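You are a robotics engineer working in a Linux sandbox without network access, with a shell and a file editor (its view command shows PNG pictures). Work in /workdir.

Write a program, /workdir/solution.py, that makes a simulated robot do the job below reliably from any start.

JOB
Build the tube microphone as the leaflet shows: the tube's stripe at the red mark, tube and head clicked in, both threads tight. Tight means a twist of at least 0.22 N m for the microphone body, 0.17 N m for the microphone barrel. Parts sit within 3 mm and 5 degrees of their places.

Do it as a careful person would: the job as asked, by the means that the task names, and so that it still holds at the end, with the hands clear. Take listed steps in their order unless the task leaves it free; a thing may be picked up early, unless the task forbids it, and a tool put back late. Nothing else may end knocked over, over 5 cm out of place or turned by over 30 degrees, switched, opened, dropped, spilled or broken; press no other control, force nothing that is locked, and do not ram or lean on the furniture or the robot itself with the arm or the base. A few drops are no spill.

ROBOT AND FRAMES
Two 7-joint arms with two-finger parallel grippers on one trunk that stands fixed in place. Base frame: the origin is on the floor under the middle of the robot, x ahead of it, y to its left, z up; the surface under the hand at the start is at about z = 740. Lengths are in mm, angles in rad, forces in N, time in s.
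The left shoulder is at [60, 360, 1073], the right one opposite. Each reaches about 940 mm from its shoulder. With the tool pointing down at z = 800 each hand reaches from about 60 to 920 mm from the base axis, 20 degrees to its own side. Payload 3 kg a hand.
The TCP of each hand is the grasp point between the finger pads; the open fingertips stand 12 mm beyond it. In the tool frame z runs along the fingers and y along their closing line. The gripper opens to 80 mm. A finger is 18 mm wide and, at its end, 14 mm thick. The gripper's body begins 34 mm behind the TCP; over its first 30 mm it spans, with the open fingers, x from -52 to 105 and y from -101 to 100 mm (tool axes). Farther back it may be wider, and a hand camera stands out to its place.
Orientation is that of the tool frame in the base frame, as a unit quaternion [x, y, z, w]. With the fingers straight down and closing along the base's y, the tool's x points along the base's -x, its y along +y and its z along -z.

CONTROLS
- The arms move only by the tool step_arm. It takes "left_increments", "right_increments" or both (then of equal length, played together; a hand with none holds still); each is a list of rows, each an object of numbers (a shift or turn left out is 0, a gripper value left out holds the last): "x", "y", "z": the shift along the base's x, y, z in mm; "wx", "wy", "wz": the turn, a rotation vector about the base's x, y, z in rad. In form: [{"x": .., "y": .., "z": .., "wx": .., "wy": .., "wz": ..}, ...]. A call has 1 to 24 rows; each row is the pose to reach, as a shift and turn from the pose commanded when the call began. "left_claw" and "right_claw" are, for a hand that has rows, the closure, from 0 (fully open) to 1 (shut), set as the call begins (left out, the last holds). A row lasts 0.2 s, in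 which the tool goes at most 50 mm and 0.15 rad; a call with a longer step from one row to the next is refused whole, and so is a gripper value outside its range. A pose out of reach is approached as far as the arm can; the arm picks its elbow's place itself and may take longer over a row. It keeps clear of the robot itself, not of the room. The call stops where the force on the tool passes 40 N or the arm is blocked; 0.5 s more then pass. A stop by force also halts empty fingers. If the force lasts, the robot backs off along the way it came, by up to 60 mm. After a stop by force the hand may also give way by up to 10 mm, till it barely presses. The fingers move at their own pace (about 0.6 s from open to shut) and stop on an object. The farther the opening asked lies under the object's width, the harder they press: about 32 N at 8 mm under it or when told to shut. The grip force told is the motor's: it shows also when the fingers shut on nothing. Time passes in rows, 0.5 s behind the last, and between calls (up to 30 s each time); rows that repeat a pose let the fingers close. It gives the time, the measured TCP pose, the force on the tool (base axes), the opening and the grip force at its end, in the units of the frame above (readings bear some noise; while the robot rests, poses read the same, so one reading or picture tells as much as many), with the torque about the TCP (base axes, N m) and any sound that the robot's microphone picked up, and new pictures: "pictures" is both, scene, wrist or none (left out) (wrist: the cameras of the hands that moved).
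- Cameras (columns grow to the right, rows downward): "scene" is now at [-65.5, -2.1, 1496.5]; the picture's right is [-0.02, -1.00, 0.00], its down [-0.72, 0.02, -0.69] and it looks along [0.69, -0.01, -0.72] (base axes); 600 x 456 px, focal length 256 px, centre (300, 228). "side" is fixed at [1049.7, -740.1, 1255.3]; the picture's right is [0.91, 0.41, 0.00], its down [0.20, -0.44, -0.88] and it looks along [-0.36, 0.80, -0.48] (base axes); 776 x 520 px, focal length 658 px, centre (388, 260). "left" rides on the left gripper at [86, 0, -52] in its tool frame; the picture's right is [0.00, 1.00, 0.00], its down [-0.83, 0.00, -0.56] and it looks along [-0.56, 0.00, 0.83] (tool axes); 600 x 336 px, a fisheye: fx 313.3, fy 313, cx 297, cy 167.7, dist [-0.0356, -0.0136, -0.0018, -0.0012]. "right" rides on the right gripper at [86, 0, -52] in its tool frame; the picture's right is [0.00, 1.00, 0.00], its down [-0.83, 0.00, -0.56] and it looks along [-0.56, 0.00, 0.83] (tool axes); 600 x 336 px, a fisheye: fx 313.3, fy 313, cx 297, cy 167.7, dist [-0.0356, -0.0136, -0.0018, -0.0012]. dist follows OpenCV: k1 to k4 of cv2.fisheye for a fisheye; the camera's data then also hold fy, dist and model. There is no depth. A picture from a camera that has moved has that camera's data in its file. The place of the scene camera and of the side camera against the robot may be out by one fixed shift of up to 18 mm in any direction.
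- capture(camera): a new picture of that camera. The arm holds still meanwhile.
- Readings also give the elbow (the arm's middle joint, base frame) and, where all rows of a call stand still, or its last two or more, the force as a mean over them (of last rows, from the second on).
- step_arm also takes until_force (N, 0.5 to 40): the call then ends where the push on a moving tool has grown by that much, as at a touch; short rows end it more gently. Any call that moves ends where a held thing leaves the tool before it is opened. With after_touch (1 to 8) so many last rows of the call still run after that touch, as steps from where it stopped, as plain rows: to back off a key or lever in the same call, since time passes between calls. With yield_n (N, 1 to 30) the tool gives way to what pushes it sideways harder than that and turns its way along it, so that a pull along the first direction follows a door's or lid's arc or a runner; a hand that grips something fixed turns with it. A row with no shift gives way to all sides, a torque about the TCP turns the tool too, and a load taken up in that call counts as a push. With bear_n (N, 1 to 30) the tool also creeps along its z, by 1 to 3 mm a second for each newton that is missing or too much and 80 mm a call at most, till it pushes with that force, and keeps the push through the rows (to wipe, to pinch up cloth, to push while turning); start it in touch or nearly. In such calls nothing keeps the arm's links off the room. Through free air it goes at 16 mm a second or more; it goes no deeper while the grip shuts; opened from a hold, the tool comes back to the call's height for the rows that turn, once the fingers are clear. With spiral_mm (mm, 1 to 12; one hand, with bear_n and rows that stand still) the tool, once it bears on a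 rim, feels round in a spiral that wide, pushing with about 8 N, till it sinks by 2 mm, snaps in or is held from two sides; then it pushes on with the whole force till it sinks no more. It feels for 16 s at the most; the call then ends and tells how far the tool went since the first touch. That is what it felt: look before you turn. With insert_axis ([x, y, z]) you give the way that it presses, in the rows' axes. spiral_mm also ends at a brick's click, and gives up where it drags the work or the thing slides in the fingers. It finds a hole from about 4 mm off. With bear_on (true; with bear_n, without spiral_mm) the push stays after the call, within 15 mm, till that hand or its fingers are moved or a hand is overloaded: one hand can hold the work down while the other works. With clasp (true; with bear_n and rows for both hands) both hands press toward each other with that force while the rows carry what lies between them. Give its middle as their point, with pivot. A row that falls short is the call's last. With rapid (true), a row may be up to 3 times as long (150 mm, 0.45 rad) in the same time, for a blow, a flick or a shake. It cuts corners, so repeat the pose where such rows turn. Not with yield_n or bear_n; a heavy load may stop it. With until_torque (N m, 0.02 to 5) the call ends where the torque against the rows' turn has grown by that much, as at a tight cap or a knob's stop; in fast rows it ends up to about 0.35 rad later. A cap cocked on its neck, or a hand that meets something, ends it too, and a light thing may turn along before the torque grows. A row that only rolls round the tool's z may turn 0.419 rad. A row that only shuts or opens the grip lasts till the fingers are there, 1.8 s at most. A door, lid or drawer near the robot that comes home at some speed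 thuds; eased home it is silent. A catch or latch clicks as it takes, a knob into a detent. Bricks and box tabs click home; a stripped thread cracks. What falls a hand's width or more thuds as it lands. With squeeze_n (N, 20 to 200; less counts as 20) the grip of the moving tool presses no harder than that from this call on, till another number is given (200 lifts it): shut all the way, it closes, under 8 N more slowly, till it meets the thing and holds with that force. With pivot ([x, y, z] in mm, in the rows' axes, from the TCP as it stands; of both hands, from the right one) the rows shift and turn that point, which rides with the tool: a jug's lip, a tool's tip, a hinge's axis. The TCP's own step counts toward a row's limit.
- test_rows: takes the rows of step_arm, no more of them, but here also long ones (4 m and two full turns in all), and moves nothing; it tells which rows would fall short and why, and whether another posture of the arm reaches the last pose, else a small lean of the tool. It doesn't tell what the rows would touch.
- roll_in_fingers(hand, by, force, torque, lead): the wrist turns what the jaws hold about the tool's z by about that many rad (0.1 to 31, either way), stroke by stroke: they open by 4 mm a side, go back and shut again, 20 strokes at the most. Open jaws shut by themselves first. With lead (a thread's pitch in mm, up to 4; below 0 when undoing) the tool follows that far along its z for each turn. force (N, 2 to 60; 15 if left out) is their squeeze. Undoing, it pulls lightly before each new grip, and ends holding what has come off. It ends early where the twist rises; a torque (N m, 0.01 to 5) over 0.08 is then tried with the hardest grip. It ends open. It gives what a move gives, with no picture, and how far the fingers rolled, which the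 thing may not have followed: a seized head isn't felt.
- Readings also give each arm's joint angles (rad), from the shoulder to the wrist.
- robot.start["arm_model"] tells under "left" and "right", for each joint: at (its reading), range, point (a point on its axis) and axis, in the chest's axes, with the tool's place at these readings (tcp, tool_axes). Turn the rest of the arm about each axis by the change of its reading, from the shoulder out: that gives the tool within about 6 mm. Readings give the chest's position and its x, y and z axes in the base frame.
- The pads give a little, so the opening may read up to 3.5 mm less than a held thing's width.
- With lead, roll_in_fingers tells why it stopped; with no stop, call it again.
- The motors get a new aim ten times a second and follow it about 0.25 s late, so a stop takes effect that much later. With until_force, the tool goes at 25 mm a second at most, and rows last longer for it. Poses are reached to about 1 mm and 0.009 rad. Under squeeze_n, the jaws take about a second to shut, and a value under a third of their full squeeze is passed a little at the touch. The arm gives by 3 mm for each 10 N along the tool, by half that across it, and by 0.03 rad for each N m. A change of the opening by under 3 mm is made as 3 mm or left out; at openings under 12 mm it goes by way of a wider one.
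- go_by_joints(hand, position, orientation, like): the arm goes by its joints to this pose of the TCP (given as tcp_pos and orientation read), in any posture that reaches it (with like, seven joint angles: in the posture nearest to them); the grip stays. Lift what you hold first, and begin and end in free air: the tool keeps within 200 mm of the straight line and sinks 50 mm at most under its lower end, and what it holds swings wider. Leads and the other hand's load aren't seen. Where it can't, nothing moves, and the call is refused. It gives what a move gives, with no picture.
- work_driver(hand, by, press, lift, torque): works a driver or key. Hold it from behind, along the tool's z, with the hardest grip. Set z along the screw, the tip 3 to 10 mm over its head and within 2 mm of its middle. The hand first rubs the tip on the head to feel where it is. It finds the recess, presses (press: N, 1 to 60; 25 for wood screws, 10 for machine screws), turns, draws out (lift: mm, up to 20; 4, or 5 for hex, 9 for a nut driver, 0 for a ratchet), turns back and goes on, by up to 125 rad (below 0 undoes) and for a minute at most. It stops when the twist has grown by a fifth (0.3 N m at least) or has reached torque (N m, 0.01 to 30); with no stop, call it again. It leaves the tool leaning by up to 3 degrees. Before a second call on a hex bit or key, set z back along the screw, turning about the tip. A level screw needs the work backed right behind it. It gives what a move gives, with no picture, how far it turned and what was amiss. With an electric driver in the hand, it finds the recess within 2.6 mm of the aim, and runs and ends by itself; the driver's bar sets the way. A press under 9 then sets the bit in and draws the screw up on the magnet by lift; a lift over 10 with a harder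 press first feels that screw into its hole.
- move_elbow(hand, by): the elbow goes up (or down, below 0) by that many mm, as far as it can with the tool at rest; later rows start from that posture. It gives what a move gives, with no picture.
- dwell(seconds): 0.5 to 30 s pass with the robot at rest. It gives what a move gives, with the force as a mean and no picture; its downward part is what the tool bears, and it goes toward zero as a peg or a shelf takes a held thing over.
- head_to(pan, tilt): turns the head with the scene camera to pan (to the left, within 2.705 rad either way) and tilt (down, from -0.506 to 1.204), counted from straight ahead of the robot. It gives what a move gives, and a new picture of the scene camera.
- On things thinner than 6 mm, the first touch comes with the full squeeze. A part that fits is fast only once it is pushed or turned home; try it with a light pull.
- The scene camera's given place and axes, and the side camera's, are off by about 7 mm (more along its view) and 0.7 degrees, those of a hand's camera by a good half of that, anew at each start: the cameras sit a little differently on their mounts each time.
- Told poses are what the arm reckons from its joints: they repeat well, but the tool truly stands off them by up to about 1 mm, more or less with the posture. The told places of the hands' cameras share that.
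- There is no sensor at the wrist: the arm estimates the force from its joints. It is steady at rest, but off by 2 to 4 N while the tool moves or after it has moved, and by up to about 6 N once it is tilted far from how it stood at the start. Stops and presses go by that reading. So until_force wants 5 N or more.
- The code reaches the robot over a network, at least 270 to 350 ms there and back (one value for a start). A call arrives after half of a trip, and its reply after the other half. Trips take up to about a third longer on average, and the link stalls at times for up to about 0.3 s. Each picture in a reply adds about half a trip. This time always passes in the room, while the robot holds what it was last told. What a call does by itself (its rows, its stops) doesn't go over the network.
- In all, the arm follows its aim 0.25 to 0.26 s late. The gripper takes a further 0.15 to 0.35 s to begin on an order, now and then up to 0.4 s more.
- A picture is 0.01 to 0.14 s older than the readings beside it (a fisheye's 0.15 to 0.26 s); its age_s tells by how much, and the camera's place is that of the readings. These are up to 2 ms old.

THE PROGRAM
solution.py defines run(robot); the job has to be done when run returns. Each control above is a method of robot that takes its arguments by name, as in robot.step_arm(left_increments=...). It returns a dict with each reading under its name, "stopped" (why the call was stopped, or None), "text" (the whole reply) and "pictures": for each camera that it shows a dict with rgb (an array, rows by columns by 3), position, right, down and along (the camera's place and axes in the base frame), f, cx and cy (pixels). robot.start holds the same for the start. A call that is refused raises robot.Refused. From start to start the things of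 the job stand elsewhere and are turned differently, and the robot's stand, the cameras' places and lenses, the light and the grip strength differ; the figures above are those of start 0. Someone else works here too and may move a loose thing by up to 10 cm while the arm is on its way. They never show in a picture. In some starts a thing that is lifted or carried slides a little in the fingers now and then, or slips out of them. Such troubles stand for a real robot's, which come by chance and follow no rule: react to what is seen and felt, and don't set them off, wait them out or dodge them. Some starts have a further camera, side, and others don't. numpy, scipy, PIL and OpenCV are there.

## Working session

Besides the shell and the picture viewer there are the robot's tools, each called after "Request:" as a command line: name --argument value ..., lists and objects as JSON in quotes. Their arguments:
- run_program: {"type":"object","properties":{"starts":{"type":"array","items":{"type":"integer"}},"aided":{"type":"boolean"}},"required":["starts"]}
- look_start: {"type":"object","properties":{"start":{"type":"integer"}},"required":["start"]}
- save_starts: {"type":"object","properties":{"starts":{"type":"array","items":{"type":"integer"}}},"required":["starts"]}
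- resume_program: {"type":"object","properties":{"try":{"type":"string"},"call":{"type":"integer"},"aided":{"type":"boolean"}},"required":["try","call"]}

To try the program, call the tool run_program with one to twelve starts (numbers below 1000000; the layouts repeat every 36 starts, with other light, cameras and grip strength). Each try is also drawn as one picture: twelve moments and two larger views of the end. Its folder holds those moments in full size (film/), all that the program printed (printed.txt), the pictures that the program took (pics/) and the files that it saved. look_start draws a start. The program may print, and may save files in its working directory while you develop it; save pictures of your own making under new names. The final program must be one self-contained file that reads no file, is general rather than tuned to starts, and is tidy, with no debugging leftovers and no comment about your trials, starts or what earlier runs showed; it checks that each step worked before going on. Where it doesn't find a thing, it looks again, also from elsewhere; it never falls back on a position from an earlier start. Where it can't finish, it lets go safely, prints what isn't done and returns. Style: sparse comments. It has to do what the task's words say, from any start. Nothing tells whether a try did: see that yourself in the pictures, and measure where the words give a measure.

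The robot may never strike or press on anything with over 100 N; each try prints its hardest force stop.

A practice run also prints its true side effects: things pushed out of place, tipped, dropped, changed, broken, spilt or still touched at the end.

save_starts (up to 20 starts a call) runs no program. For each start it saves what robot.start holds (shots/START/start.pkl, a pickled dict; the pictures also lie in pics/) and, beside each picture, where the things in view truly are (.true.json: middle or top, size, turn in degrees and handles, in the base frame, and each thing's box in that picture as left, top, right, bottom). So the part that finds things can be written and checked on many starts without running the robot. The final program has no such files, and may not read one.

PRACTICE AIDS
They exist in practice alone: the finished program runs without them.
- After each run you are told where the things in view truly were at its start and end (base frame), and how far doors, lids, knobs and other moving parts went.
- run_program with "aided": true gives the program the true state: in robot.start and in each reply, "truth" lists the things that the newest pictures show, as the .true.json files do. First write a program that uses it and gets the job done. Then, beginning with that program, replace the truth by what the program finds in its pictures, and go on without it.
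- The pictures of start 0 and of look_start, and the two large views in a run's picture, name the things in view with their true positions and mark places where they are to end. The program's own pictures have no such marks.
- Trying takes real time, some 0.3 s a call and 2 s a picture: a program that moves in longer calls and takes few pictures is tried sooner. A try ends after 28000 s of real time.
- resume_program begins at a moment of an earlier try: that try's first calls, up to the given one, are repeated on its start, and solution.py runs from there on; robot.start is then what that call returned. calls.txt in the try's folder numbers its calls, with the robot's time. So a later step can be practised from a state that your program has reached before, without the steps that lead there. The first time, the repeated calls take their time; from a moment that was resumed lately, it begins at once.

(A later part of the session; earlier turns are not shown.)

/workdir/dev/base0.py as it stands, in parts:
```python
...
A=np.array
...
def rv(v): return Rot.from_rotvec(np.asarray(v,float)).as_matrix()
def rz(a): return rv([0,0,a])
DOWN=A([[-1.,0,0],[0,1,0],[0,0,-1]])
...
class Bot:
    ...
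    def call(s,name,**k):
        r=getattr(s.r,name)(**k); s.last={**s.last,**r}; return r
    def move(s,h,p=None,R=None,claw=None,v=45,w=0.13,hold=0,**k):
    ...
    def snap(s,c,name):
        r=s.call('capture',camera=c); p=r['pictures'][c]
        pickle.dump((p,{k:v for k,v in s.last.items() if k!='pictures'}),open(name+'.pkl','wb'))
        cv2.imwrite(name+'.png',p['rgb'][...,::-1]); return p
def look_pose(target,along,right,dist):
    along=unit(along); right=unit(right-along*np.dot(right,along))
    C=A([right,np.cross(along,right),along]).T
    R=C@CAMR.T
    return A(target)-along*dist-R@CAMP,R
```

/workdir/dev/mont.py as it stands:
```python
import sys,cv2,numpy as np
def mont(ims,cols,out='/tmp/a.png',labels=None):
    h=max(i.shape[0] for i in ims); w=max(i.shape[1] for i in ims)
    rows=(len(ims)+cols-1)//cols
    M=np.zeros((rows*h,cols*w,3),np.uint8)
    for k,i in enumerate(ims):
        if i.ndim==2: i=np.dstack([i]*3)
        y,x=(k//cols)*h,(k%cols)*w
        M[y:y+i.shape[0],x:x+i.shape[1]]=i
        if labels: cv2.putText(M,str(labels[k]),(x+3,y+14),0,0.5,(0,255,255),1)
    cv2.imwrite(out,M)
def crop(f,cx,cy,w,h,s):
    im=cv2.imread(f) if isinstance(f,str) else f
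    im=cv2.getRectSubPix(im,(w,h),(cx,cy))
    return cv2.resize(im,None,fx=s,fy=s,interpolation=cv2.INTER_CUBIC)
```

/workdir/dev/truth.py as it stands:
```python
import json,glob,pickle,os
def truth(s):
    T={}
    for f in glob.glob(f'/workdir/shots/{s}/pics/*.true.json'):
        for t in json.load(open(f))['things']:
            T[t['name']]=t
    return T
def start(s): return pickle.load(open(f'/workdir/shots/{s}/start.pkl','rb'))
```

Request:
run_program --starts '[12]'

```text
start 12: the program ran to its end; ended at 41 s after 22 calls; force stops 0; side effects: none; picture: runs/006_start12/film.png
truly, at the start (base frame, mm): microphone foot middle [409.0, -155.0, 762.0], turned 91.0 degrees; shock washer middle [547.0, 39.0, 747.0], turned 56.0 degrees; tube damper ring middle [656.0, -123.0, 746.0], turned 9.0 degrees; pop shield middle [660.0, -332.0, 852.0], turned -90.0 degrees; microphone body middle [358.0, 128.0, 764.0], turned 18.0 degrees; microphone tube middle [550.0, -166.0, 756.0], turned -51.0 degrees; microphone barrel middle [617.0, 146.0, 766.0], turned -71.0 degrees; capsule head middle [597.0, -276.0, 765.0], turned -134.0 degrees; leaflet middle [881.0, 23.0, 873.0], turned -91.0 degrees
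truly, at the end (base frame, mm): microphone foot middle [409.0, -155.0, 762.0], turned 91.0 degrees; shock washer middle [547.0, 39.0, 747.0], turned 56.0 degrees; tube damper ring middle [656.0, -123.0, 746.0], turned 9.0 degrees; pop shield middle [660.0, -332.0, 852.0], turned -90.0 degrees; microphone body middle [358.0, 128.0, 764.0], turned 18.0 degrees; microphone tube middle [550.0, -166.0, 756.0], turned -51.0 degrees; microphone barrel middle [617.0, 146.0, 766.0], turned -71.0 degrees; capsule head middle [597.0, -276.0, 765.0], turned -134.0 degrees
refused it found no way there; nothing moved
None 3.6 [519.7, -100.3, 949.9] [0.438, 0.108, 0.077, 2.274, -0.014, 0.761, 0.529] [0.5, 0.1, 0, 2.3, 0, 0.7, 0.5] ['stopped', 'text', 'time_s', 'chest position', 'chest axes', 'head pan, tilt', 'pictures']
time_s: 19.6
left_tcp_pos: [499.8, 349.9, 1050.2]
left_orientation: [0.0, 1.0, 0.0, 0.0]
left_ft_force: [1.3, 0.8, -0.9]
left_moment: [-0.2, 0.23, -0.2]
left_grip_width: 80.0
left_finger_force: 0.1
left_joint angles: [0.119, -0.3, -0.093, 2.452, -0.031, 0.988, 0.049]
left_elbow: [46.1, 369.1, 1399.0
None 2.8 [519.8, -100.6, 950.0] [-0.578, 0.236, 1.101, 2.267, -0.298, 0.787, 0.726] [-0.5, 0.5, 1.0, 2.3, -0.6, 0.7, 0.5] ['stopped', 'text', 'time_s', 'chest position', 'chest axes', 'head pan, tilt', 'pictures']
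None 5.7 [519.6, -100.2, 950.3] [0.454, 0.108, 0.063, 2.271, -0.01, 0.768, -2.777] [0.5, 0.1, 0, 2.3, 0, 0.7, -2.8] ['stopped', 'text', 'time_s', 'chest position', 'chest axes', 'head pan, tilt', 'pictures']
None 6.8 [519.7, -100.4, 950.0] [0.627, 0.108, -0.113, 2.272, 0.021, 0.763, 1.496] [0.5, 0.1, 0, 2.3, 0, 0.7, 1.5] ['stopped', 'text', 'time_s', 'chest position', 'chest axes', 'head pan, tilt', 'pictures']
None 3.2 [519.5, -400.4, 1050.7] [-0.112, -0.236, 0.023, 2.388, 0.01, 0.984, -0.093] [0, 0.1, 0, 2.3, 0, 0.7, 0] ['stopped', 'text', 'time_s', 'chest position', 'chest axes', 'head pan, tilt', 'pictures']
None 1.0 [519.8, -400.0, 1050.5] [-0.112, -0.234, 0.023, 2.388, 0.01, 0.984, -0.091] [0, 0.1, 0, 2.3, 0, 0.7, 0] ['stopped', 'text', 'time_s', 'chest position', 'chest axes', 'head pan, tilt', 'pictures']
time_s: 40.5
left_tcp_pos: [499.8, 350.1, 1050.2]
left_orientation: [-0.001, 1.0, 0.0, 0.0]
left_ft_force: [-0.1, 0.5, -1.1]
left_mean force: [-0.02, 0.53, -1.07]
left_moment: [-0.01, -0.05, 0.01]
lef 40.2
```

```bash
cd /workdir; cat > /tmp/k.py <<'E'
import sys; sys.path.insert(0,'dev')
from mont import *
from base0 import *
import glob
d=sorted(glob.glob('runs/*start12'))[-1]
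out=[]
for i in range(4):
    p,l=pickle.load(open(f'{d}/hand{i}.pkl','rb'))
    t=A(l['right_tcp_pos']); s=0.7
    xs=np.arange(-170,170,s); zs=np.arange(330,-30,-s)
    X,Z=np.meshgrid(xs,zs); P=np.dstack([t[0]+X,t[1]+0*X,t[2]+Z])-p['position']
    c=np.dstack([P@p['right'],P@p['down'],P@p['along']]); r=np.hypot(c[...,0],c[...,1]); th=np.arctan2(r,c[...,2]); k=p['dist']
    f=th*(1+k[0]*th**2+k[1]*th**4+k[2]*th**6+k[3]*th**8)/r
    im=cv2.remap(p['rgb'][...,::-1],(p['f']*f*c[...,0]+p['cx']).astype('f'),(p['fy']*f*c[...,1]+p['cy']).astype('f'),cv2.INTER_CUBIC)
    im=(255*(im/255)**0.7).astype('uint8')
    for g in range(-150,151,50): cv2.line(im,(int((g+170)/s),0),(int((g+170)/s),999),(0,160,0),1); cv2.putText(im,str(g),(int((g+170)/s),510),0,.4,(0,255,255))
    for g in range(0,301,50): cv2.line(im,(0,int((330-g)/s)),(999,int((330-g)/s)),(0,160,0),1); cv2.putText(im,str(g),(0,int((330-g)/s)),0,.4,(0,255,255))
    out.append(im)
mont(out,4)
E
python3 /tmp/k.py
```

```text
(no output)
```

View /tmp/a.png

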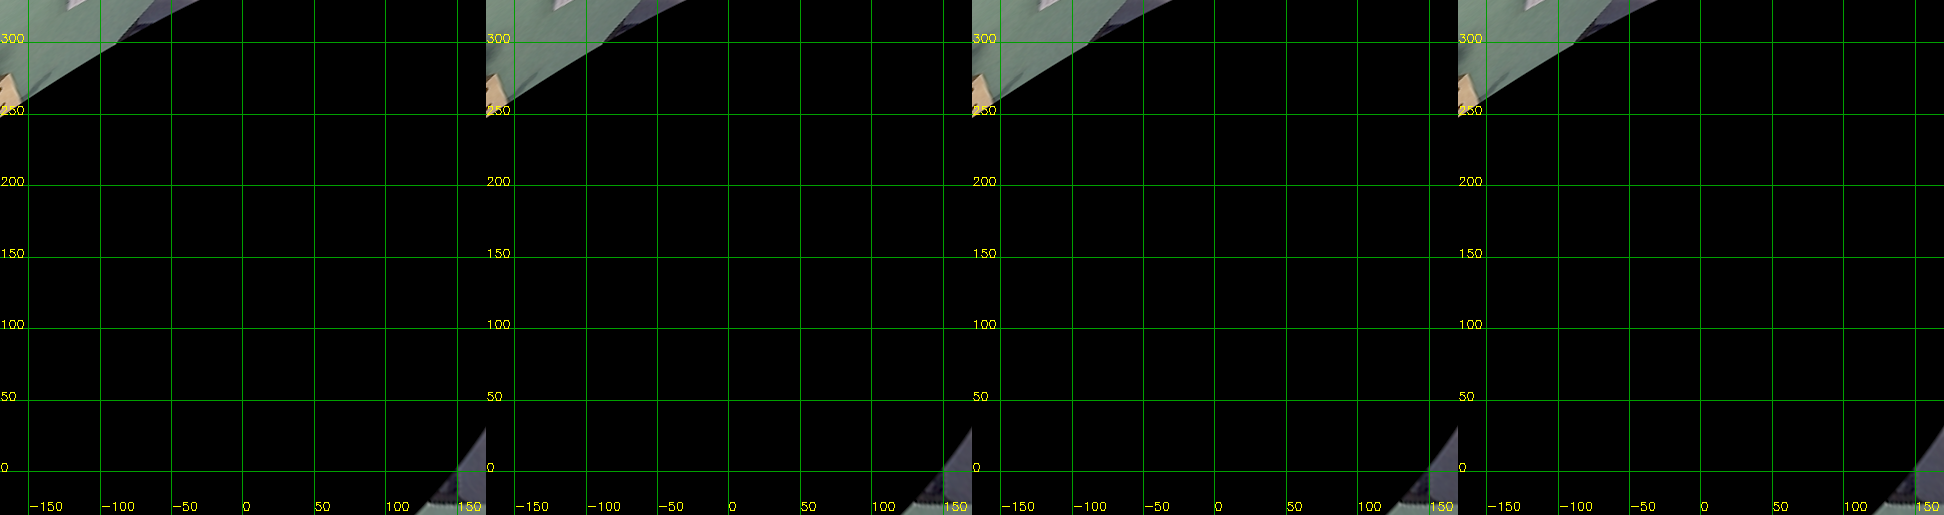

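```bash
cd /workdir; cat > dev/kin0.py <<'E'
def rots(axis,q):
    c,s=np.cos(q),np.sin(q); M=np.zeros(q.shape+(3,3))
    i,j={1:(2,0),2:(0,1)}[axis]
    M[...,axis,axis]=1; M[...,i,i]=c; M[...,j,j]=c; M[...,j,i]=s; M[...,i,j]=-s
    return M
OFF=A([[0,0,0],[0,0,0],[0,0,316],[82.5,0,0],[-82.5,0,384],[0,0,0],[-88,0,107],[0,0,100.]])
AX=[2,1,2,1,2,1,2]
LO=A([-2.862,-1.728,-2.862,.105,-2.862,-.576,-3.648]); HI=A([2.862,1.728,2.862,3.037,2.862,3.124,2.077])
def fk(h,Q):
    Q=np.atleast_2d(Q); sg=-1 if h=='left' else 1
    p=np.tile([60,-360*sg,1073.],(len(Q),1)); R=np.tile(np.eye(3),(len(Q),1,1)); P=[];U=[];Rs=[]
    for i in range(7):
        p=p+R@OFF[i]; s=sg if AX[i]==2 else 1
        P.append(p); U.append(R[:,:,AX[i]]*s); R=R@rots(AX[i],Q[:,i]*s); Rs.append(R)
    return p+R@OFF[7],R,np.stack(P,1),np.stack(U,1)
def ik(h,p,R,Q,n=40):
    Q=np.atleast_2d(Q).astype(float).copy()
    for _ in range(n):
        t,Rt,P,U=fk(h,Q)
        e=np.c_[(p-t)/300,Rot.from_matrix(R@Rt.transpose(0,2,1)).as_rotvec()]
        J=np.concatenate([np.cross(U,t[:,None]-P)/300,U],2).transpose(0,2,1)
        d=(J.transpose(0,2,1)@np.linalg.solve(J@J.transpose(0,2,1)+1e-4*np.eye(6),e[...,None]))[...,0]
        Q=np.clip(Q+d/np.maximum(1,abs(d).max(1,keepdims=True)/.4),LO,HI)
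    return Q,np.linalg.norm(e,axis=1)
E
cat dev/base0.py dev/kin0.py > /tmp/k.py; cat >> /tmp/k.py <<'E'
np.set_printoptions(precision=3,suppress=True,linewidth=150)
prev={}
for n in 'body0 body1 body2 washer2 barrel0 barrel1 barrel2 foot0 foot1 foot2 tube0 tube1 tube2 head0 rack0 rack1 pop0 pop1'.split():
    p,l=pickle.load(open(f'runs/005_start12/{n}.pkl','rb'))
    h='left' if n[:2] in('bo','wa','ba') else 'right'
    q=A(l[h+'_joint angles']); t,R,P,U=fk(h,q)
    Rm=Rot.from_quat(l[h+'_orientation']).as_matrix(); tm=A(l[h+'_tcp_pos'])
    s=''
    if h in prev:
        q0,t0,R0=prev[h]; w=Rot.from_matrix(Rm@R0.T).as_rotvec()
        for f in np.linspace(0,1,20): q0,e=ik(h,t0+(tm-t0)*f,rv(w*f)@R0,q0,3)
        s=q0[0]-q
    prev[h]=(q,tm,Rm)
    print(n,t[0]-tm,Rot.from_matrix(R[0]@Rm.T).magnitude().round(4),s)
for right in ([1,0,0.],[-1,0,0.],[0,0,1.],[0,0,-1.]):
    p,R=look_pose([520,-100,1020],[0,-1,0],A(right),330)
    Q,e=ik('left',p,R,np.random.uniform(LO,HI,(100,7))*.5+A([0,0,0,1,0,.5,0]),80)
    m=np.minimum(Q-LO,HI-Q).min(1)-100*e; print(right,p,Q[m.argmax()],m.max())
E
python3 /tmp/k.py
```

```text
Traceback (most recent call last):
  File "/tmp/k.py", line 79, in <module>
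    print(n,t[0]-tm,Rot.from_matrix(R[0]@Rm.T).magnitude().round(4),s)
                    ^^^^^^^^^^^^^^^^^^^^^^^^^^^^^^^^^^^^^^^^^^^^
AttributeError: 'float' object has no attribute 'round'
```

```bash
cd /workdir; sed -i 's/Rot.from_matrix(R\[0\]@Rm.T).magnitude().round(4)/round(Rot.from_matrix(R[0]@Rm.T).magnitude(),4)/' /tmp/k.py; python3 /tmp/k.py
```

```text
body0 [-0.09  -0.608  0.13 ] 0.0004 
body1 [-0.062 -0.146  0.236] 0.0017 [-0.004  0.001  0.003 -0.001 -0.002  0.001 -0.   ]
body2 [ 0.092 -0.532  0.384] 0.0012 [-0.001  0.001 -0.001  0.001 -0.006 -0.002  0.004]
washer2 [ 0.163 -0.097  0.018] 0.0015 [ 0.298 -0.553 -0.435  0.039  0.526 -0.507 -0.007]
barrel0 [ 0.245 -0.759  0.348] 0.0027 [ 0.016 -0.072 -0.041  0.003  0.054 -0.061 -0.007]
barrel1 [ 0.266 -0.305  0.02 ] 0.0007 [-0.    -0.003 -0.001  0.001  0.001 -0.002  0.001]
barrel2 [ 0.163  0.39  -0.042] 0.0012 [-0.     0.004  0.003 -0.001 -0.002  0.004  0.   ]
foot0 [-0.232  0.471 -0.298] 0.0022 
foot1 [-0.099  0.42   0.131] 0.0018 [-0.004  0.     0.003  0.    -0.001  0.     0.002]
foot2 [-0.342  0.054 -0.   ] 0.0026 [-0.004  0.001  0.003 -0.002  0.003  0.002 -0.002]
tube0 [-0.067 -0.036 -0.189] 0.0032 [ 0.989 -0.924 -1.054  0.114  1.229 -0.821 -0.64 ]
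tube1 [ 0.194 -0.401  0.239] 0.0019 [ 0.001  0.001 -0.     0.    -0.001  0.001 -0.001]
tube2 [-0.288 -0.056 -0.177] 0.0017 [ 0.    -0.001 -0.    -0.    -0.    -0.002  0.001]
head0 [ 0.145 -0.306  0.293] 0.0014 [-1.236  0.894  1.398 -0.11  -1.353  0.705  0.759]
rack0 [ 0.132 -0.075  0.256] 0.0026 [-0.004  0.001  0.005 -0.001 -0.002  0.002  0.001]
rack1 [-0.535  0.729 -0.339] 0.0026 [ 0.001  0.    -0.003 -0.001  0.002  0.001 -0.   ]
pop0 [0.032 0.414 0.339] 0.0033 [ 0.059 -0.    -0.068 -0.003 -0.047  0.005  0.035]
pop1 [-0.176  0.246 -0.26 ] 0.0009 [-0.002 -0.     0.001  0.    -0.001 -0.001  0.001]
[1, 0, 0.0] [ 520.     138.666 1061.934] [-1.068 -0.339  1.169  2.368  1.382  1.343 -2.174] 0.6691019100047807
[-1, 0, 0.0] [520.    138.666 978.066] [-0.451  0.697  0.458  2.243  1.576  1.89   0.295] 0.7944989752710369
[0, 0, 1.0] [ 478.066  138.666 1020.   ] [ 1.25  -0.316 -1.036  2.781  2.274  1.016  1.768] 0.2560785689816835
[0, 0, -1.0] [ 561.934  138.666 1020.   ] [-0.015  0.564  0.054  1.783  1.136  1.945 -0.851] 1.1638646905877352
```

```bash
cd /workdir; cat dev/base0.py > solution.py; cat >> solution.py <<'E'
def run(robot):
    b=Bot(robot)
    def gj(h,p,R,like=None):
        k=dict(hand=h,position=[float(x) for x in p],orientation=Rot.from_matrix(R).as_quat().tolist())
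        if like is not None: k['like']=list(like)
        try:
            r=b.call('go_by_joints',**k)
        except robot.Refused as e:
            print('refused',e); return
        b.cmd[h]=(A(p,float),R)
        return r
    b.move('left',[520,250,1050])
    b.move('right',[520,-100,950])
    p,R=look_pose([520,-100,1060],[0,-1,0],A([0,0,-1.]),330)
    b.move('left',p,R)
    for i,y in enumerate([0,90,180]):
        b.move('right',None,rz(np.radians(y))@DOWN)
        b.snap('left','hand%d'%i); b.snap('side','side%d'%i)
    b.move('right',None,rz(np.radians(90))@DOWN,claw=1)
    b.snap('left','hand3')
    b.move('right',None,DOWN,claw=0.4)
    b.move('left',[520,250,1050],DOWN); b.move('left',[450,400,1100],DOWN)
    # foot
    b.move('right',[409,-185,850]); b.snap('right','f0')
    b.move('right',[409,-188,776],hold=2)
    b.snap('right','f1')
    r=b.move('right',None,claw=1,hold=6); print(r['right_grip_width'],r['right_finger_force'],r['right_mean force'])
    r=b.move('right',[409,-188,806],v=10,hold=4); print(r['right_grip_width'],r['right_mean force'],r['right_moment'],r['right_tcp_pos'])
    b.snap('left','f2'); b.snap('side','f3');b.snap('right','f4')
    r=b.move('right',[430,-60,806],rz(0.9)@DOWN,v=10,hold=4); print(r['right_grip_width'],r['right_mean force'],r['right_moment'],r['right_tcp_pos'])
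    r=b.move('right',[430,-60,776],v=5,hold=3); print(r['right_grip_width'],r['right_mean force'],r['right_moment'],r['right_tcp_pos'])
    r=b.move('right',None,claw=0.4,hold=3)
    b.move('right',[430,-60,900])
E
```

```text
(no output)
```

Request:
run_program --starts '[12]'

```text
start 12: the program ran to its end; ended at 53 s after 30 calls; force stops 0; side effects: none; picture: runs/007_start12/film.png
truly, at the start (base frame, mm): microphone foot middle [409.0, -155.0, 762.0], turned 91.0 degrees; shock washer middle [547.0, 39.0, 747.0], turned 56.0 degrees; tube damper ring middle [656.0, -123.0, 746.0], turned 9.0 degrees; pop shield middle [660.0, -332.0, 852.0], turned -90.0 degrees; microphone body middle [358.0, 128.0, 764.0], turned 18.0 degrees; microphone tube middle [550.0, -166.0, 756.0], turned -51.0 degrees; microphone barrel middle [617.0, 146.0, 766.0], turned -71.0 degrees; capsule head middle [597.0, -276.0, 765.0], turned -134.0 degrees; leaflet middle [881.0, 23.0, 873.0], turned -91.0 degrees
truly, at the end (base frame, mm): microphone foot middle [406.0, -42.0, 762.0], turned 147.0 degrees; shock washer middle [547.0, 39.0, 747.0], turned 56.0 degrees; tube damper ring middle [656.0, -123.0, 746.0], turned 9.0 degrees; pop shield middle [660.0, -332.0, 852.0], turned -90.0 degrees; microphone body middle [358.0, 128.0, 764.0], turned 18.0 degrees; microphone tube middle [550.0, -166.0, 756.0], turned -51.0 degrees; microphone barrel middle [617.0, 146.0, 766.0], turned -71.0 degrees; capsule head middle [597.0, -276.0, 765.0], turned -134.0 degrees
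9.8 38.9 [-0.85, 3.5, 1.83]
9.8 [0.33, -0.6, -20.39] [-0.62, -0.01, 0.13] [408.9, -187.9, 806.0]
9.8 [-1.43, -0.43, -20.0] [-0.4, -0.69, -0.1] [430.3, -59.9, 806.3]
9.8 [1.52, -0.56, -17.19] [-0.45, -0.53, 0.06] [430.3, -60.1, 776.7]
```

```bash
cd /workdir; cat > /tmp/k.py <<'E'
import sys; sys.path.insert(0,'dev')
from mont import *
from base0 import *
import glob
d=sorted(glob.glob('runs/*start12'))[-1]
out=[]
for i in range(4):
    p,l=pickle.load(open(f'{d}/hand{i}.pkl','rb'))
    t=A(l['right_tcp_pos']); s=0.7
    xs=np.arange(-170,170,s); zs=np.arange(330,-30,-s)
    X,Z=np.meshgrid(xs,zs); P=np.dstack([t[0]+X,t[1]+0*X,t[2]+Z])-p['position']
    c=np.dstack([P@p['right'],P@p['down'],P@p['along']]); r=np.hypot(c[...,0],c[...,1]); th=np.arctan2(r,c[...,2]); k=p['dist']
    f=th*(1+k[0]*th**2+k[1]*th**4+k[2]*th**6+k[3]*th**8)/r
    im=cv2.remap(p['rgb'][...,::-1],(p['f']*f*c[...,0]+p['cx']).astype('f'),(p['fy']*f*c[...,1]+p['cy']).astype('f'),cv2.INTER_CUBIC)
    im=(255*(im/255)**0.7).astype('uint8')
    for g in range(-150,151,50): cv2.line(im,(int((g+170)/s),0),(int((g+170)/s),999),(0,160,0),1); cv2.putText(im,str(g),(int((g+170)/s),510),0,.4,(0,255,255))
    for g in range(0,301,50): cv2.line(im,(0,int((330-g)/s)),(999,int((330-g)/s)),(0,160,0),1); cv2.putText(im,str(g),(0,int((330-g)/s)),0,.4,(0,255,255))
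    out.append(im)
out+=[cv2.imread(f'{d}/{n}.png')[:336,60:546] for n in('f0','f1','f4')]+[cv2.imread(f'{d}/f3.png')[:336,:486]]
mont(out,4); im=cv2.imread('/tmp/a.png'); cv2.imwrite('/tmp/a.png',im[:515+336])
E
python3 /tmp/k.py
```

```text
(no output)
```

View /tmp/a.png

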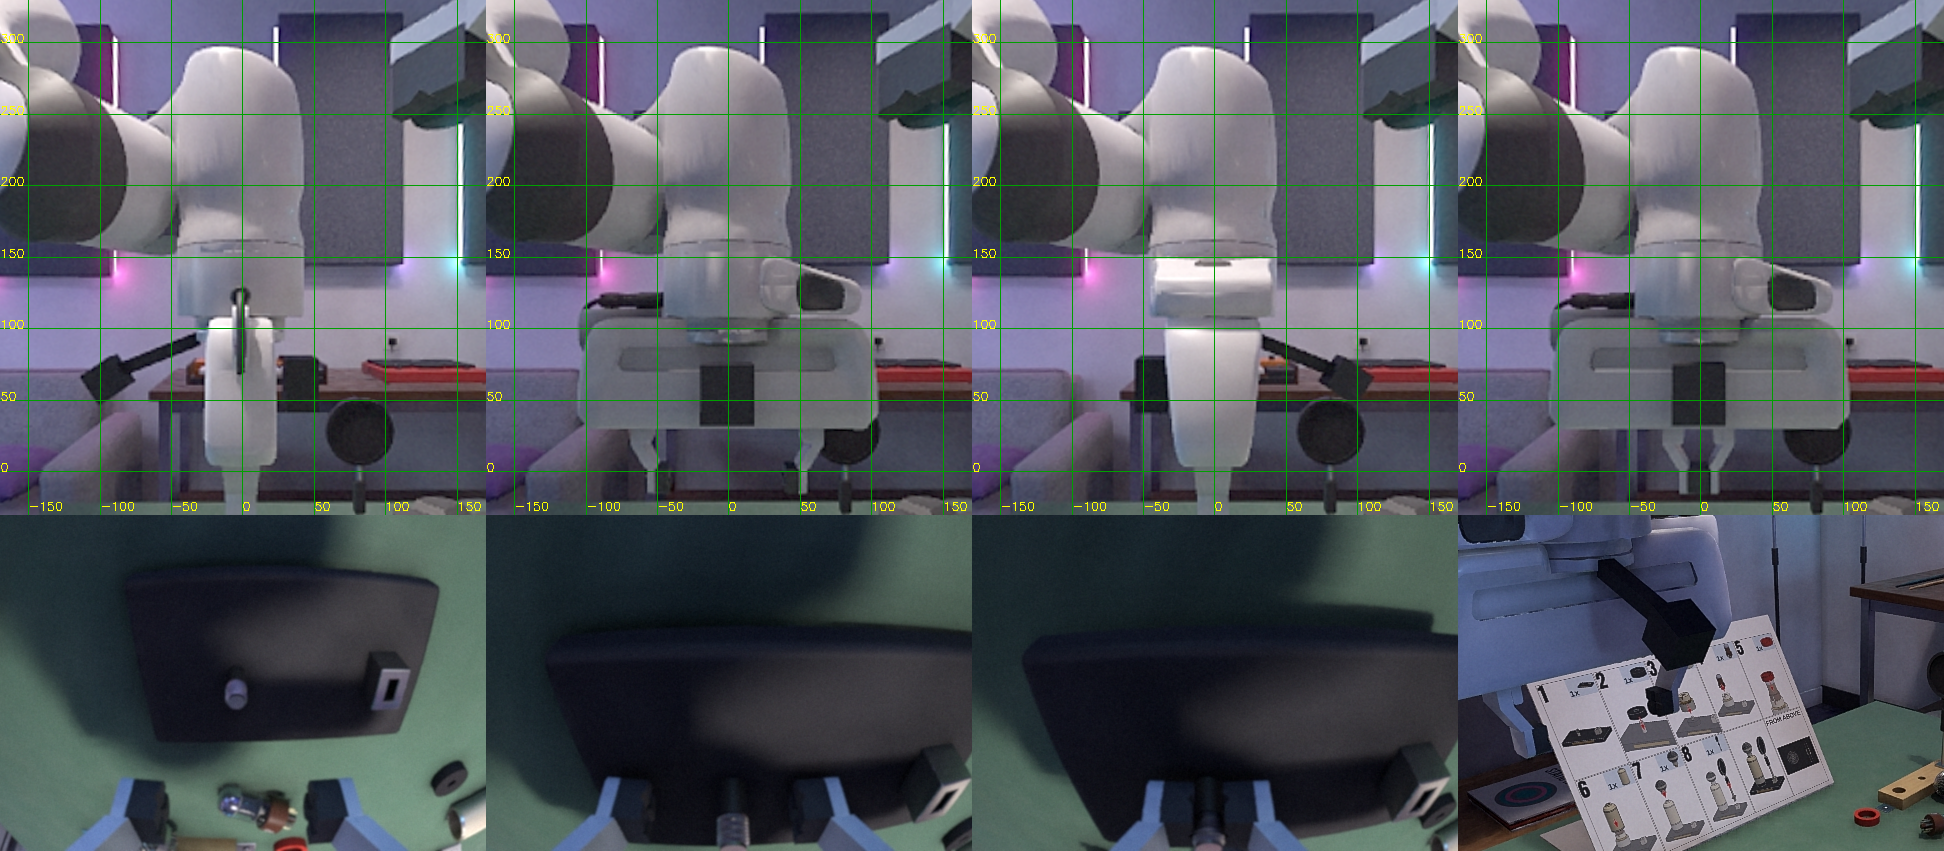

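```bash
cd /workdir; cat > dev/a_head.py <<'E'
"""Builds the tube microphone. Lengths are in mm, angles in rad, poses are 4x4 matrices."""
import cv2
import numpy as np
from scipy.spatial.transform import Rotation

TABLE = 740.0
HANDS = ("left", "right")
X, Y, Z = np.eye(3)


class Trouble(Exception):
    """A step did not work."""


# ---------------------------------------------------------------- geometry

def unit(v):
    return v / np.linalg.norm(v, axis=-1, keepdims=True)


def turn(vector):
    return Rotation.from_rotvec(np.array(vector, float)).as_matrix()


def rotvec(matrix):
    return Rotation.from_matrix(matrix).as_rotvec()


def pose(place=(0, 0, 0), axes=np.eye(3)):
    T = np.eye(4)
    T[:3, :3], T[:3, 3] = axes, place
    return T


def shift(x=0.0, y=0.0, z=0.0):
    return pose((x, y, z))


def spin(axis, angle):
    return pose(axes=turn(axis * angle))


def inv(T):
    return np.linalg.inv(T)


def put(T, points):
    return np.asarray(points, float) @ T[:3, :3].T + T[:3, 3]


def moved(T, by):
    return shift(*by) @ T


def bearing(v):
    return np.arctan2(v[1], v[0])


def wrap(angle):
    return (angle + np.pi) % (2 * np.pi) - np.pi


def between(a, b):
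    return np.arccos(np.clip(np.dot(unit(a), unit(b)), -1, 1))


def gap(A, B):
    return np.linalg.norm(A[:3, 3] - B[:3, 3])


def line(a, b, step):
    count = max(2, int(np.ceil(np.linalg.norm(np.subtract(b, a)) / step)) + 1)
    return np.linspace(a, b, count)

E
cat > dev/b_solids.py <<'E'

# ---------------------------------------------------------------- solids
# Each gives its distance to points, and its outline from an eye as points with tangents.

def join(pieces):
    pieces = list(pieces) or [(np.zeros((0, 3)), np.zeros((0, 3)))]
    return tuple(np.concatenate(column) for column in zip(*pieces))


def circle(radius, height, step):
    a = np.linspace(0, 2 * np.pi, max(8, int(2 * np.pi * radius / step)), endpoint=False)
    c, s = np.cos(a), np.sin(a)
    return np.c_[radius * c, radius * s, np.full(len(a), height)], np.c_[-s, c, 0 * a]


def stroke(a, b, step):
    ends = line(a, b, step)
    points = (ends[1:] + ends[:-1]) / 2
    return points, np.tile(unit(ends[-1] - ends[0]), (len(points), 1))


class Cone:
    def __init__(self, low, high, radius, top=None, bore=0.0, rims=(0, 1), clear=False):
        self.low, self.high, self.bore, self.rims, self.clear = low, high, bore, rims, clear
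        self.radii = (radius, radius if top is None else top)

    def distance(self, p):
        r, z = np.hypot(p[..., 0], p[..., 1]), p[..., 2]
        side = r - np.interp(z, (self.low, self.high), self.radii)
        if self.bore:
            side = np.maximum(side, self.bore - r)
        ends = np.maximum(self.low - z, z - self.high)
        return np.minimum(np.maximum(side, ends), 0) + np.hypot(np.maximum(side, 0), np.maximum(ends, 0))

    def outline(self, eye, step):
        heights = (self.low, self.high)
        pieces = [circle(r, heights[i], step) for i in self.rims for r in (self.radii[i], self.bore) if r]
        slope = (self.radii[1] - self.radii[0]) / (self.high - self.low)
        cosine = (self.radii[0] + slope * (eye[2] - self.low)) / max(np.hypot(*eye[:2]), 1e-6)
        if abs(cosine) < 1:
            for a in bearing(eye) + np.arccos(cosine) * np.array([-1, 1]):
                ends = [(r * np.cos(a), r * np.sin(a), z) for r, z in zip(self.radii, heights)]
                pieces.append(stroke(*ends, step))
        return join(pieces)


class Ball:
    clear = False

    def __init__(self, height, radius):
        self.centre, self.radius = Z * height, radius

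    def distance(self, p):
        return np.linalg.norm(p - self.centre, axis=-1) - self.radius

    def outline(self, eye, step):
        ray = eye - self.centre
        back = self.radius ** 2 / np.linalg.norm(ray)
        across = unit(np.cross(ray, (0.31, 0.77, 0.56)))
        axes = np.c_[across, np.cross(unit(ray), across), unit(ray)]
        points, tangents = circle(np.sqrt(max(self.radius ** 2 - back ** 2, 1)), back, step)
        return points @ axes.T + self.centre, tangents @ axes.T


class Box:
    clear = False

    def __init__(self, xs, ys, zs):
        self.ends = np.array([xs, ys, zs], float)

    def distance(self, p):
        out = np.maximum(self.ends[:, 0] - p, p - self.ends[:, 1])
        return np.minimum(out.max(-1), 0) + np.linalg.norm(np.maximum(out, 0), axis=-1)

    def outline(self, eye, step):
        corner = lambda k: [self.ends[i, k >> i & 1] for i in range(3)]
        return join(stroke(corner(k), corner(k | 1 << i), step)
                    for k in range(8) for i in range(3) if not k >> i & 1)


class Placed:
    """A solid at a pose."""

    def __init__(self, T, solid):
        self.T, self.back, self.solid, self.clear = T, inv(T), solid, solid.clear

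    def distance(self, p):
        return self.solid.distance(put(self.back, p))

    def outline(self, eye, step):
        points, tangents = self.solid.outline(put(self.back, eye), step)
        return put(self.T, points), tangents @ self.T[:3, :3].T


class Drawing:
    """Lines and circles on a face."""
    clear = True

    def __init__(self, lines=(), circles=()):
        self.lines, self.circles = lines, circles

    def distance(self, p):
        return np.full(p.shape[:-1], np.inf)

    def outline(self, eye, step):
        pieces = [stroke(a, b, step) for corners in self.lines for a, b in zip(corners, corners[1:])]
        for x, y, z, radius in self.circles:
            points, tangents = circle(radius, z, step)
            pieces.append((points + (x, y, 0), tangents))
        return join(pieces)


class Group:
    clear = False

    def __init__(self, *solids):
        self.solids = solids

    def distance(self, p):
        return np.min([s.distance(p) for s in self.solids], axis=0)

    def hides(self, p):
        return np.any([s.distance(p) < -0.15 for s in self.solids if not s.clear], axis=0)

    def outline(self, eye, step):
        return join(s.outline(eye, step) for s in self.solids)


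def rectangle(xs, ys, z):
    return [(xs[i], ys[j], z) for i, j in ((0, 0), (1, 0), (1, 1), (0, 1), (0, 0))]


def seen(points, eye, things):
    """Which points no thing, given as (pose, shape), hides from the eye."""
    rays = eye - points
    reach = np.r_[np.geomspace(0.4, 8, 9), np.arange(11, 130, 3.5)]
    reach = np.minimum(reach, np.linalg.norm(rays, axis=1, keepdims=True) - 20)
    probes = points[:, None] + unit(rays)[:, None] * reach[..., None]
    free = np.ones(len(points), bool)
    for T, shape in things:
        free[free] = ~shape.hides(put(inv(T), probes[free])).any(1)
    return free

E
cat > /tmp/k.py <<'E'
import sys; sys.path.insert(0,'dev')
from truth import *
import numpy as np
from scipy.spatial.transform import Rotation as Rot
np.set_printoptions(precision=4,suppress=True)
for h in('left','right'):
  o=[]
  for s in range(36):
    d=start(s); p=d['pictures'][h]; R=Rot.from_quat(d[h+'_orientation']).as_matrix()
    o.append(np.r_[R.T@(p['position']-d[h+'_tcp_pos']),R.T@p['along'],R.T@p['right']])
  print(np.mean(o,0),np.std(o,0))
import cv2
from mont import *
ims=[]
for s,h in [(0,'left'),(5,'right'),(7,'left'),(20,'right')]:
    im=start(s)['pictures'][h]['rgb'][...,::-1]; im=(255*(im/255)**0.55).astype('uint8')
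    ims.append(crop(im,150,285,150,100,3)); ims.append(crop(im,445,285,150,100,3))
mont(ims,4)
E
python3 /tmp/k.py
```

```text
[ 86.2864  -0.1329 -51.3385  -0.5623  -0.       0.827   -0.0002   1.
  -0.0001] [0.7393 0.6475 0.4163 0.0009 0.0009 0.0006 0.0009 0.     0.0009]
[ 86.3446  -0.0503 -51.3126  -0.5623  -0.       0.8269  -0.0001   1.
  -0.0001] [0.3123 0.2986 0.1806 0.0008 0.0009 0.0006 0.0011 0.     0.0008]
```

View /tmp/a.png

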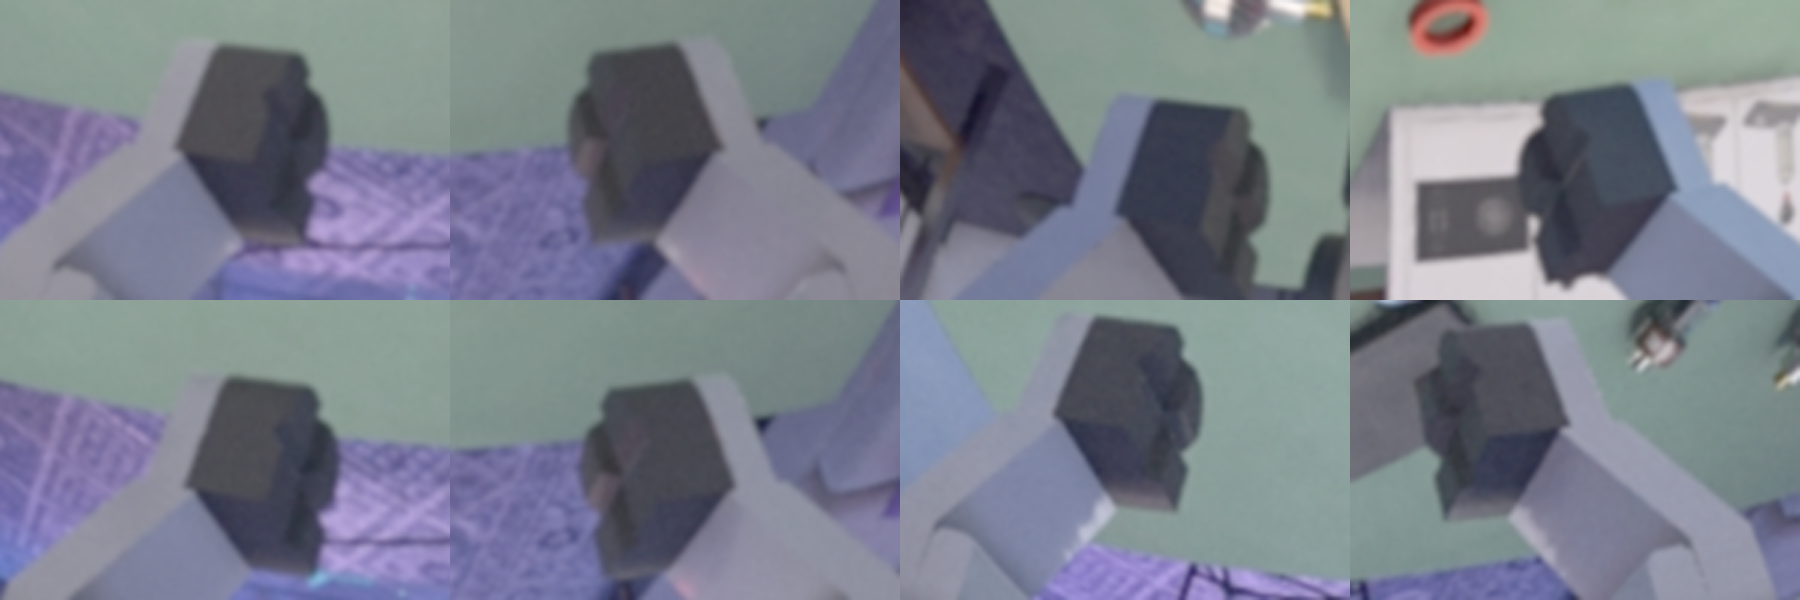

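```bash
cd /workdir; cat > dev/c_fit.py <<'E'

# ---------------------------------------------------------------- pictures

class View:
    """A picture with its camera. `mount` corrects the camera's told pose."""

    def __init__(self, picture, mount=np.eye(4)):
        self.picture, self.mount = picture, mount
        u, _, vt = np.linalg.svd(np.c_[picture["right"], picture["down"], picture["along"]])
        self.told = pose(picture["position"], u @ vt)
        self.size = picture["rgb"].shape[1::-1]
        self.logs = cv2.GaussianBlur(np.log(picture["rgb"].astype(np.float32) + 12), (0, 0), 0.7)
        self.blockers = []

    @property
    def T(self):
        return self.told @ self.mount

    @property
    def eye(self):
        return self.T[:3, 3]

    def pixels(self, c):
        p = self.picture
        r = np.hypot(c[..., 0], c[..., 1]) + 1e-9
        a = np.minimum(np.arctan2(r, c[..., 2]), 1.4)
        k = p.get("dist", ())
        scale = (np.tan(a) if p.get("model") != "fisheye" else
                 a * (1 + a ** 2 * np.polyval(k[::-1], a ** 2))) / r
        return np.stack([p["f"] * scale * c[..., 0] + p["cx"],
                         p.get("fy", p["f"]) * scale * c[..., 1] + p["cy"]], -1)

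    def project(self, points):
        return self.pixels(put(inv(self.T), points))

    def within(self, uv, margin=3):
        centre = np.array(self.size) / 2
        return (abs(uv - centre) < centre - margin).all(-1) & (np.linalg.norm(uv - centre, axis=-1) < 310 - margin)


def sample(image, uv):
    shape = uv.shape[:-1]
    flat = uv.reshape(-1, 2).astype(np.float32)
    grid = np.resize(flat, (len(flat) // 1024 + 1, 1024, 2))
    values = cv2.remap(image, grid, None, cv2.INTER_LINEAR, borderMode=cv2.BORDER_REPLICATE)
    return values.reshape(grid.size // 2, -1)[:len(flat)].reshape(shape + image.shape[2:])


def contrast(change):
    """Strength of a step in log colour, with hue weighted over brightness."""
    grey = change.mean(-1, keepdims=True)
    return np.sqrt(grey[..., 0] ** 2 + 3 * ((change - grey) ** 2).sum(-1))


def visible_outline(view, shape, T, others=()):
    """Points of the shape's outline in its own frame, and their normals in the picture."""
    step = max(1.2, 3.5 * gap(view.T, T) / view.picture["f"])
    points, tangents = shape.outline(put(inv(T), view.eye), step)
    world = put(T, points)
    uv = view.project(world)
    along = view.project(put(T, points + 0.1 * tangents)) - uv
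    keep = view.within(uv, 6)
    keep[keep] = seen(world[keep], view.eye, [(T, shape), *others, *view.blockers])
    return points[keep], unit(along[keep] + 1e-12) @ [[0, 1], [-1, 0]]


def nearest_edges(view, uv, normals, reach):
    """Pixels of the best edge along each normal, with weights."""
    offsets = np.arange(-reach - 1, reach + 1.01, 0.5)
    across = uv[:, None] + normals[:, None] * offsets[:, None]
    sideways = (normals @ [[0, -1], [1, 0]])[:, None]
    profile = sum(sample(view.logs, across + k * sideways) for k in (-1.5, 0, 1.5)) / 3
    strength = contrast(profile[:, 2:] - profile[:, :-2])
    left, mid, right = strength[:, :-2], strength[:, 1:-1], strength[:, 2:]
    offsets = offsets[2:-2]
    merit = np.sqrt(mid) * (mid >= left) * (mid > right) * np.exp(-(offsets / reach) ** 2)
    pick = np.arange(len(uv)), merit.argmax(1)
    bend = np.minimum(left[pick] + right[pick] - 2 * mid[pick], -1e-6)
    offset = offsets[pick[1]] + np.clip((left[pick] - right[pick]) / bend / 4, -0.25, 0.25)
    weight = np.clip((mid[pick] - 0.02) / 0.06, 0, 1) * (merit[pick] > 0)
    return uv + normals * offset[:, None], weight


def nudge(d):
    return pose(d[:3], turn(d[3:]))


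def edge_terms(view, shape, T, frame, reach, others):
    """Edge misfits, their weights, and their slopes by a nudge of the thing (in `frame`) and of the camera."""
    points, normals = visible_outline(view, shape, T, others)
    if len(points) == 0:
        return np.zeros(0), np.zeros(0), np.zeros((0, 6)), np.zeros((0, 6))
    world = put(T, points)
    c = put(inv(view.T), world)
    uv = view.pixels(c)
    found, weight = nearest_edges(view, uv, normals, reach)
    misfit = ((found - uv) * normals).sum(1)
    slope = np.stack([((view.pixels(c + 0.01 * e) - uv) * normals).sum(1) / 0.01 for e in (X, Y, Z)], 1)
    local = slope @ view.T[:3, :3].T @ frame[:3, :3]
    weight = weight / (1 + (misfit / (0.3 * reach)) ** 2) ** 2
    return misfit, weight, np.c_[local, np.cross(put(inv(frame), world), local)], -np.c_[slope, np.cross(c, slope)]


def fit(shape, T, views, freedom, axes=np.eye(3), others=(), reaches=(7, 7, 5, 4, 3, 2, 2)):
    """Fits a pose to the edges. `freedom` gives the spread of three shifts and three turns in `axes`.

    Returns the pose and the share of the outline that lies on edges.
    """
    spread, total = np.array(freedom, float), np.zeros(6)
    share = 0.0
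    for reach in reaches:
        frame = pose(T[:3, 3], axes)
        misfit, weight, slopes, _ = join(edge_terms(v, shape, T, frame, reach, others) for v in views)
        if len(misfit) < 12:
            return T, 0.0
        J = slopes * spread
        trust = weight / (0.7 * reach) ** 2
        d = np.linalg.solve(J.T * trust @ J + np.eye(6), J.T @ (trust * misfit) - total)
        total += d
        T = frame @ nudge(d * spread) @ inv(frame) @ T
        share = np.mean((abs(misfit) < 1) * (weight > 0.1))
    return T, share

E
cat > dev/dv.py <<'E'
import sys,glob,pickle,json,os
sys.path.insert(0,'/workdir/dev')
from mont import *
from truth import truth,start
for _f in sorted(glob.glob('/workdir/dev/[a-z]_*.py')): exec(compile(open(_f).read(),_f,'exec'))
np.set_printoptions(precision=2,suppress=True,linewidth=170)
def draw(v,things,s=3,box=None,gamma=0.6,others=()):
    im=(255*(v.picture['rgb'][...,::-1]/255)**gamma).astype('uint8')
    uvs=[v.project(put(T,visible_outline(v,sh,T,others)[0])) for T,sh in things]
    if box is None: x0,y0,x1,y1=0,0,*v.size
    elif isinstance(box,int):
        c=v.project(things[0][0][:3,3]) if not len(uvs[0]) else (uvs[0].min(0)+uvs[0].max(0))/2
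        x0=int(np.clip(c[0]-box/2,0,v.size[0]-box)); y0=int(np.clip(c[1]-box/2,0,v.size[1]-box)); x1,y1=x0+box,y0+box
    else: x0,y0,x1,y1=box
    im=cv2.resize(im[y0:y1,x0:x1],None,fx=s,fy=s,interpolation=cv2.INTER_CUBIC)
    for uv in uvs:
        for u in uv: cv2.circle(im,tuple(int(k) for k in ((u-(x0,y0)+.5)*s-.5)*16),12,(0,255,255),-1,cv2.LINE_AA,4)
    return im
E
cat > /tmp/k.py <<'E'
exec(open('/workdir/dev/dv.py').read())
for n in 'body0 body1 body2 body3 washer2 barrel0 barrel1 barrel2 foot0 foot1 foot2 tube0 tube1 tube2 head0 rack0 rack1 pop0 pop1'.split():
    p,l=pickle.load(open(f'runs/005_start12/{n}.pkl','rb'))
    h='left' if n[:2] in('bo','wa','ba') else 'right'
    v=View(p); T=pose(l[h+'_tcp_pos'],Rotation.from_quat(l[h+'_orientation']).as_matrix())
    print(n,(inv(T)@v.T)[:3,3])
E
python3 /tmp/k.py
```

```text
body0 [ 87.2  -0.5 -51.3]
body1 [ 85.69  -1.34 -51.18]
body2 [ 85.34   0.09 -51.39]
body3 [ 87.34   0.71 -51.06]
washer2 [ 87.44   0.79 -51.44]
barrel0 [ 85.2    0.16 -51.14]
barrel1 [ 86.62  -0.73 -51.36]
barrel2 [ 87.65   0.04 -51.07]
foot0 [ 86.7   -0.4  -51.27]
foot1 [ 86.51   0.19 -51.07]
foot2 [ 85.92   0.58 -51.5 ]
tube0 [ 86.56   0.55 -51.69]
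tube1 [ 86.93  -0.17 -51.46]
tube2 [ 86.2  -0.6 -51.2]
head0 [ 86.8   -0.51 -51.87]
rack0 [ 86.61  -0.24 -51.11]
rack1 [ 86.12  -0.7  -51.31]
pop0 [ 87.32  -0.29 -51.6 ]
pop1 [ 86.92   0.08 -51.4 ]
```

```bash
cd /workdir; cat >> dev/c_fit.py <<'E'

def calibrate(sightings, reaches=(8, 8, 6, 4, 3, 2, 2, 2)):
    """Fits one camera's mount together with things given as [shape, pose, freedom, views]."""
    views = [v for *_, group in sightings for v in group]
    spread = np.concatenate([[4, 4, 4, 0.008, 0.008, 0.008]] + [s[2] for s in sightings])
    total = np.zeros(len(spread))
    for reach in reaches:
        H, g = np.eye(len(spread)), -total
        for k, (shape, T, _, group) in enumerate(sightings):
            misfit, weight, own, camera = join(edge_terms(v, shape, T, shift(*T[:3, 3]), reach, ()) for v in group)
            J = np.zeros((len(misfit), len(spread)))
            J[:, :6], J[:, 6 * k + 6:6 * k + 12] = camera, own
            J *= spread
            trust = weight / (0.7 * reach) ** 2
            H, g = H + J.T * trust @ J, g + J.T @ (trust * misfit)
        d = np.linalg.solve(H, g)
        total = total + d
        steps = (d * spread).reshape(-1, 6)
        mount = views[0].mount @ nudge(steps[0])
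        for view in views:
            view.mount = mount
        for sighting, step in zip(sightings, steps[1:]):
            frame = shift(*sighting[1][:3, 3])
            sighting[1] = frame @ nudge(step) @ inv(frame) @ sighting[1]
    return mount

E
cat > dev/d_parts.py <<'E'

# ---------------------------------------------------------------- the parts
# Each has z along its axis as built.

PIN_HOLES = [(8.73 * np.cos(a), 8.73 * np.sin(a), 48, 1.7) for a in (np.arange(8) + 0.5) * np.pi / 4]
SHAPES = {
    "foot": Group(Box((-85, 85), (-55, 55), (0, 16)),
                  Placed(shift(-35), Cone(16, 45, 5, rims=(1,))),
                  Box((52, 68), (-12, 12), (16, 36)),
                  Drawing([rectangle((57, 63), (-7, 7), 36)])),
    "washer": Group(Cone(0, 14, 21, bore=5.5)),
    "body": Group(Cone(0, 24, 26), Cone(24, 30, 23), Cone(30, 48, 20, rims=(1,)),
                  Drawing([rectangle((11.5, 20), (-1.5, 1.5), 48)], PIN_HOLES)),
    "tube": Group(Cone(-14, 0, 4, rims=()), Cone(0, 18, 16.5), Cone(18, 44, 14, rims=(), clear=True), Ball(44, 14)),
    "ring": Group(Cone(0, 12, 19, bore=14)),
    "barrel": Group(Cone(0, 4, 26), Cone(4, 84, 26, rims=(1,)), Cone(84, 88, 26, rims=(1,)),
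                    Cone(88, 98, 26, 12, rims=()), Cone(98, 104, 12, rims=(1,))),
    "head": Group(Ball(0, 24), Cone(-6, 6, 25), Cone(-36, -20, 11, rims=(0,)), Cone(-46, -36, 6, rims=(0,))),
    "rack": Group(Box((-85, 85), (-20, 20), (0, 20)), Drawing(circles=[(0, 0, 20, 6.5), (60, 0, 20, 11)])),
}

E
cat > /tmp/k.py <<'E'
exec(open('/workdir/dev/dv.py').read())
def V(names): return [View(pickle.load(open(f'runs/005_start12/{n}.pkl','rb'))[0]) for n in names.split()]
FLAT=[20,20,1e-3,1e-5,1e-5,1]
d=np.radians
L=[[SHAPES['body'],shift(358,128,740)@spin(Z,d(18-90)),[20,20,2,1e-5,1e-5,1],V('body0 body1 body2 body3')],
   [SHAPES['washer'],shift(547,39,740),FLAT,V('washer0 washer1')]]
R=[[SHAPES['foot'],shift(409,-155,740)@spin(Z,d(91)),FLAT,V('foot0 foot1 foot2 foot3')]]
ims=[]
for S in (L,R):
    m=calibrate(S,(14,14,14,10,8,8,6,4,3,2,2,2)); print(m[:3,3],np.degrees(rotvec(m[:3,:3])))
    for sh,T,_,vs in S:
        print(T[:3,3],np.degrees(bearing(T[:3,0])))
        for v in vs[:3]: ims.append(draw(v,[(T,sh)],3,190) if sh is not SHAPES['foot'] else draw(v,[(T,sh)],1.7,335))
mont(ims[:2]+ims[3:4]+ims[5:8],3)
E
python3 /tmp/k.py
```

```text
[ 0.12 -3.54  3.21] [-0.65 -0.08 -0.01]
[357.12 127.06 735.15] -72.55374717373726
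[545.38  34.35 740.  ] 0.43283417659609646
[-0.19 -1.11 -1.17] [0.21 0.32 0.23]
[ 409.88 -155.73  740.  ] 91.12845300846136
```

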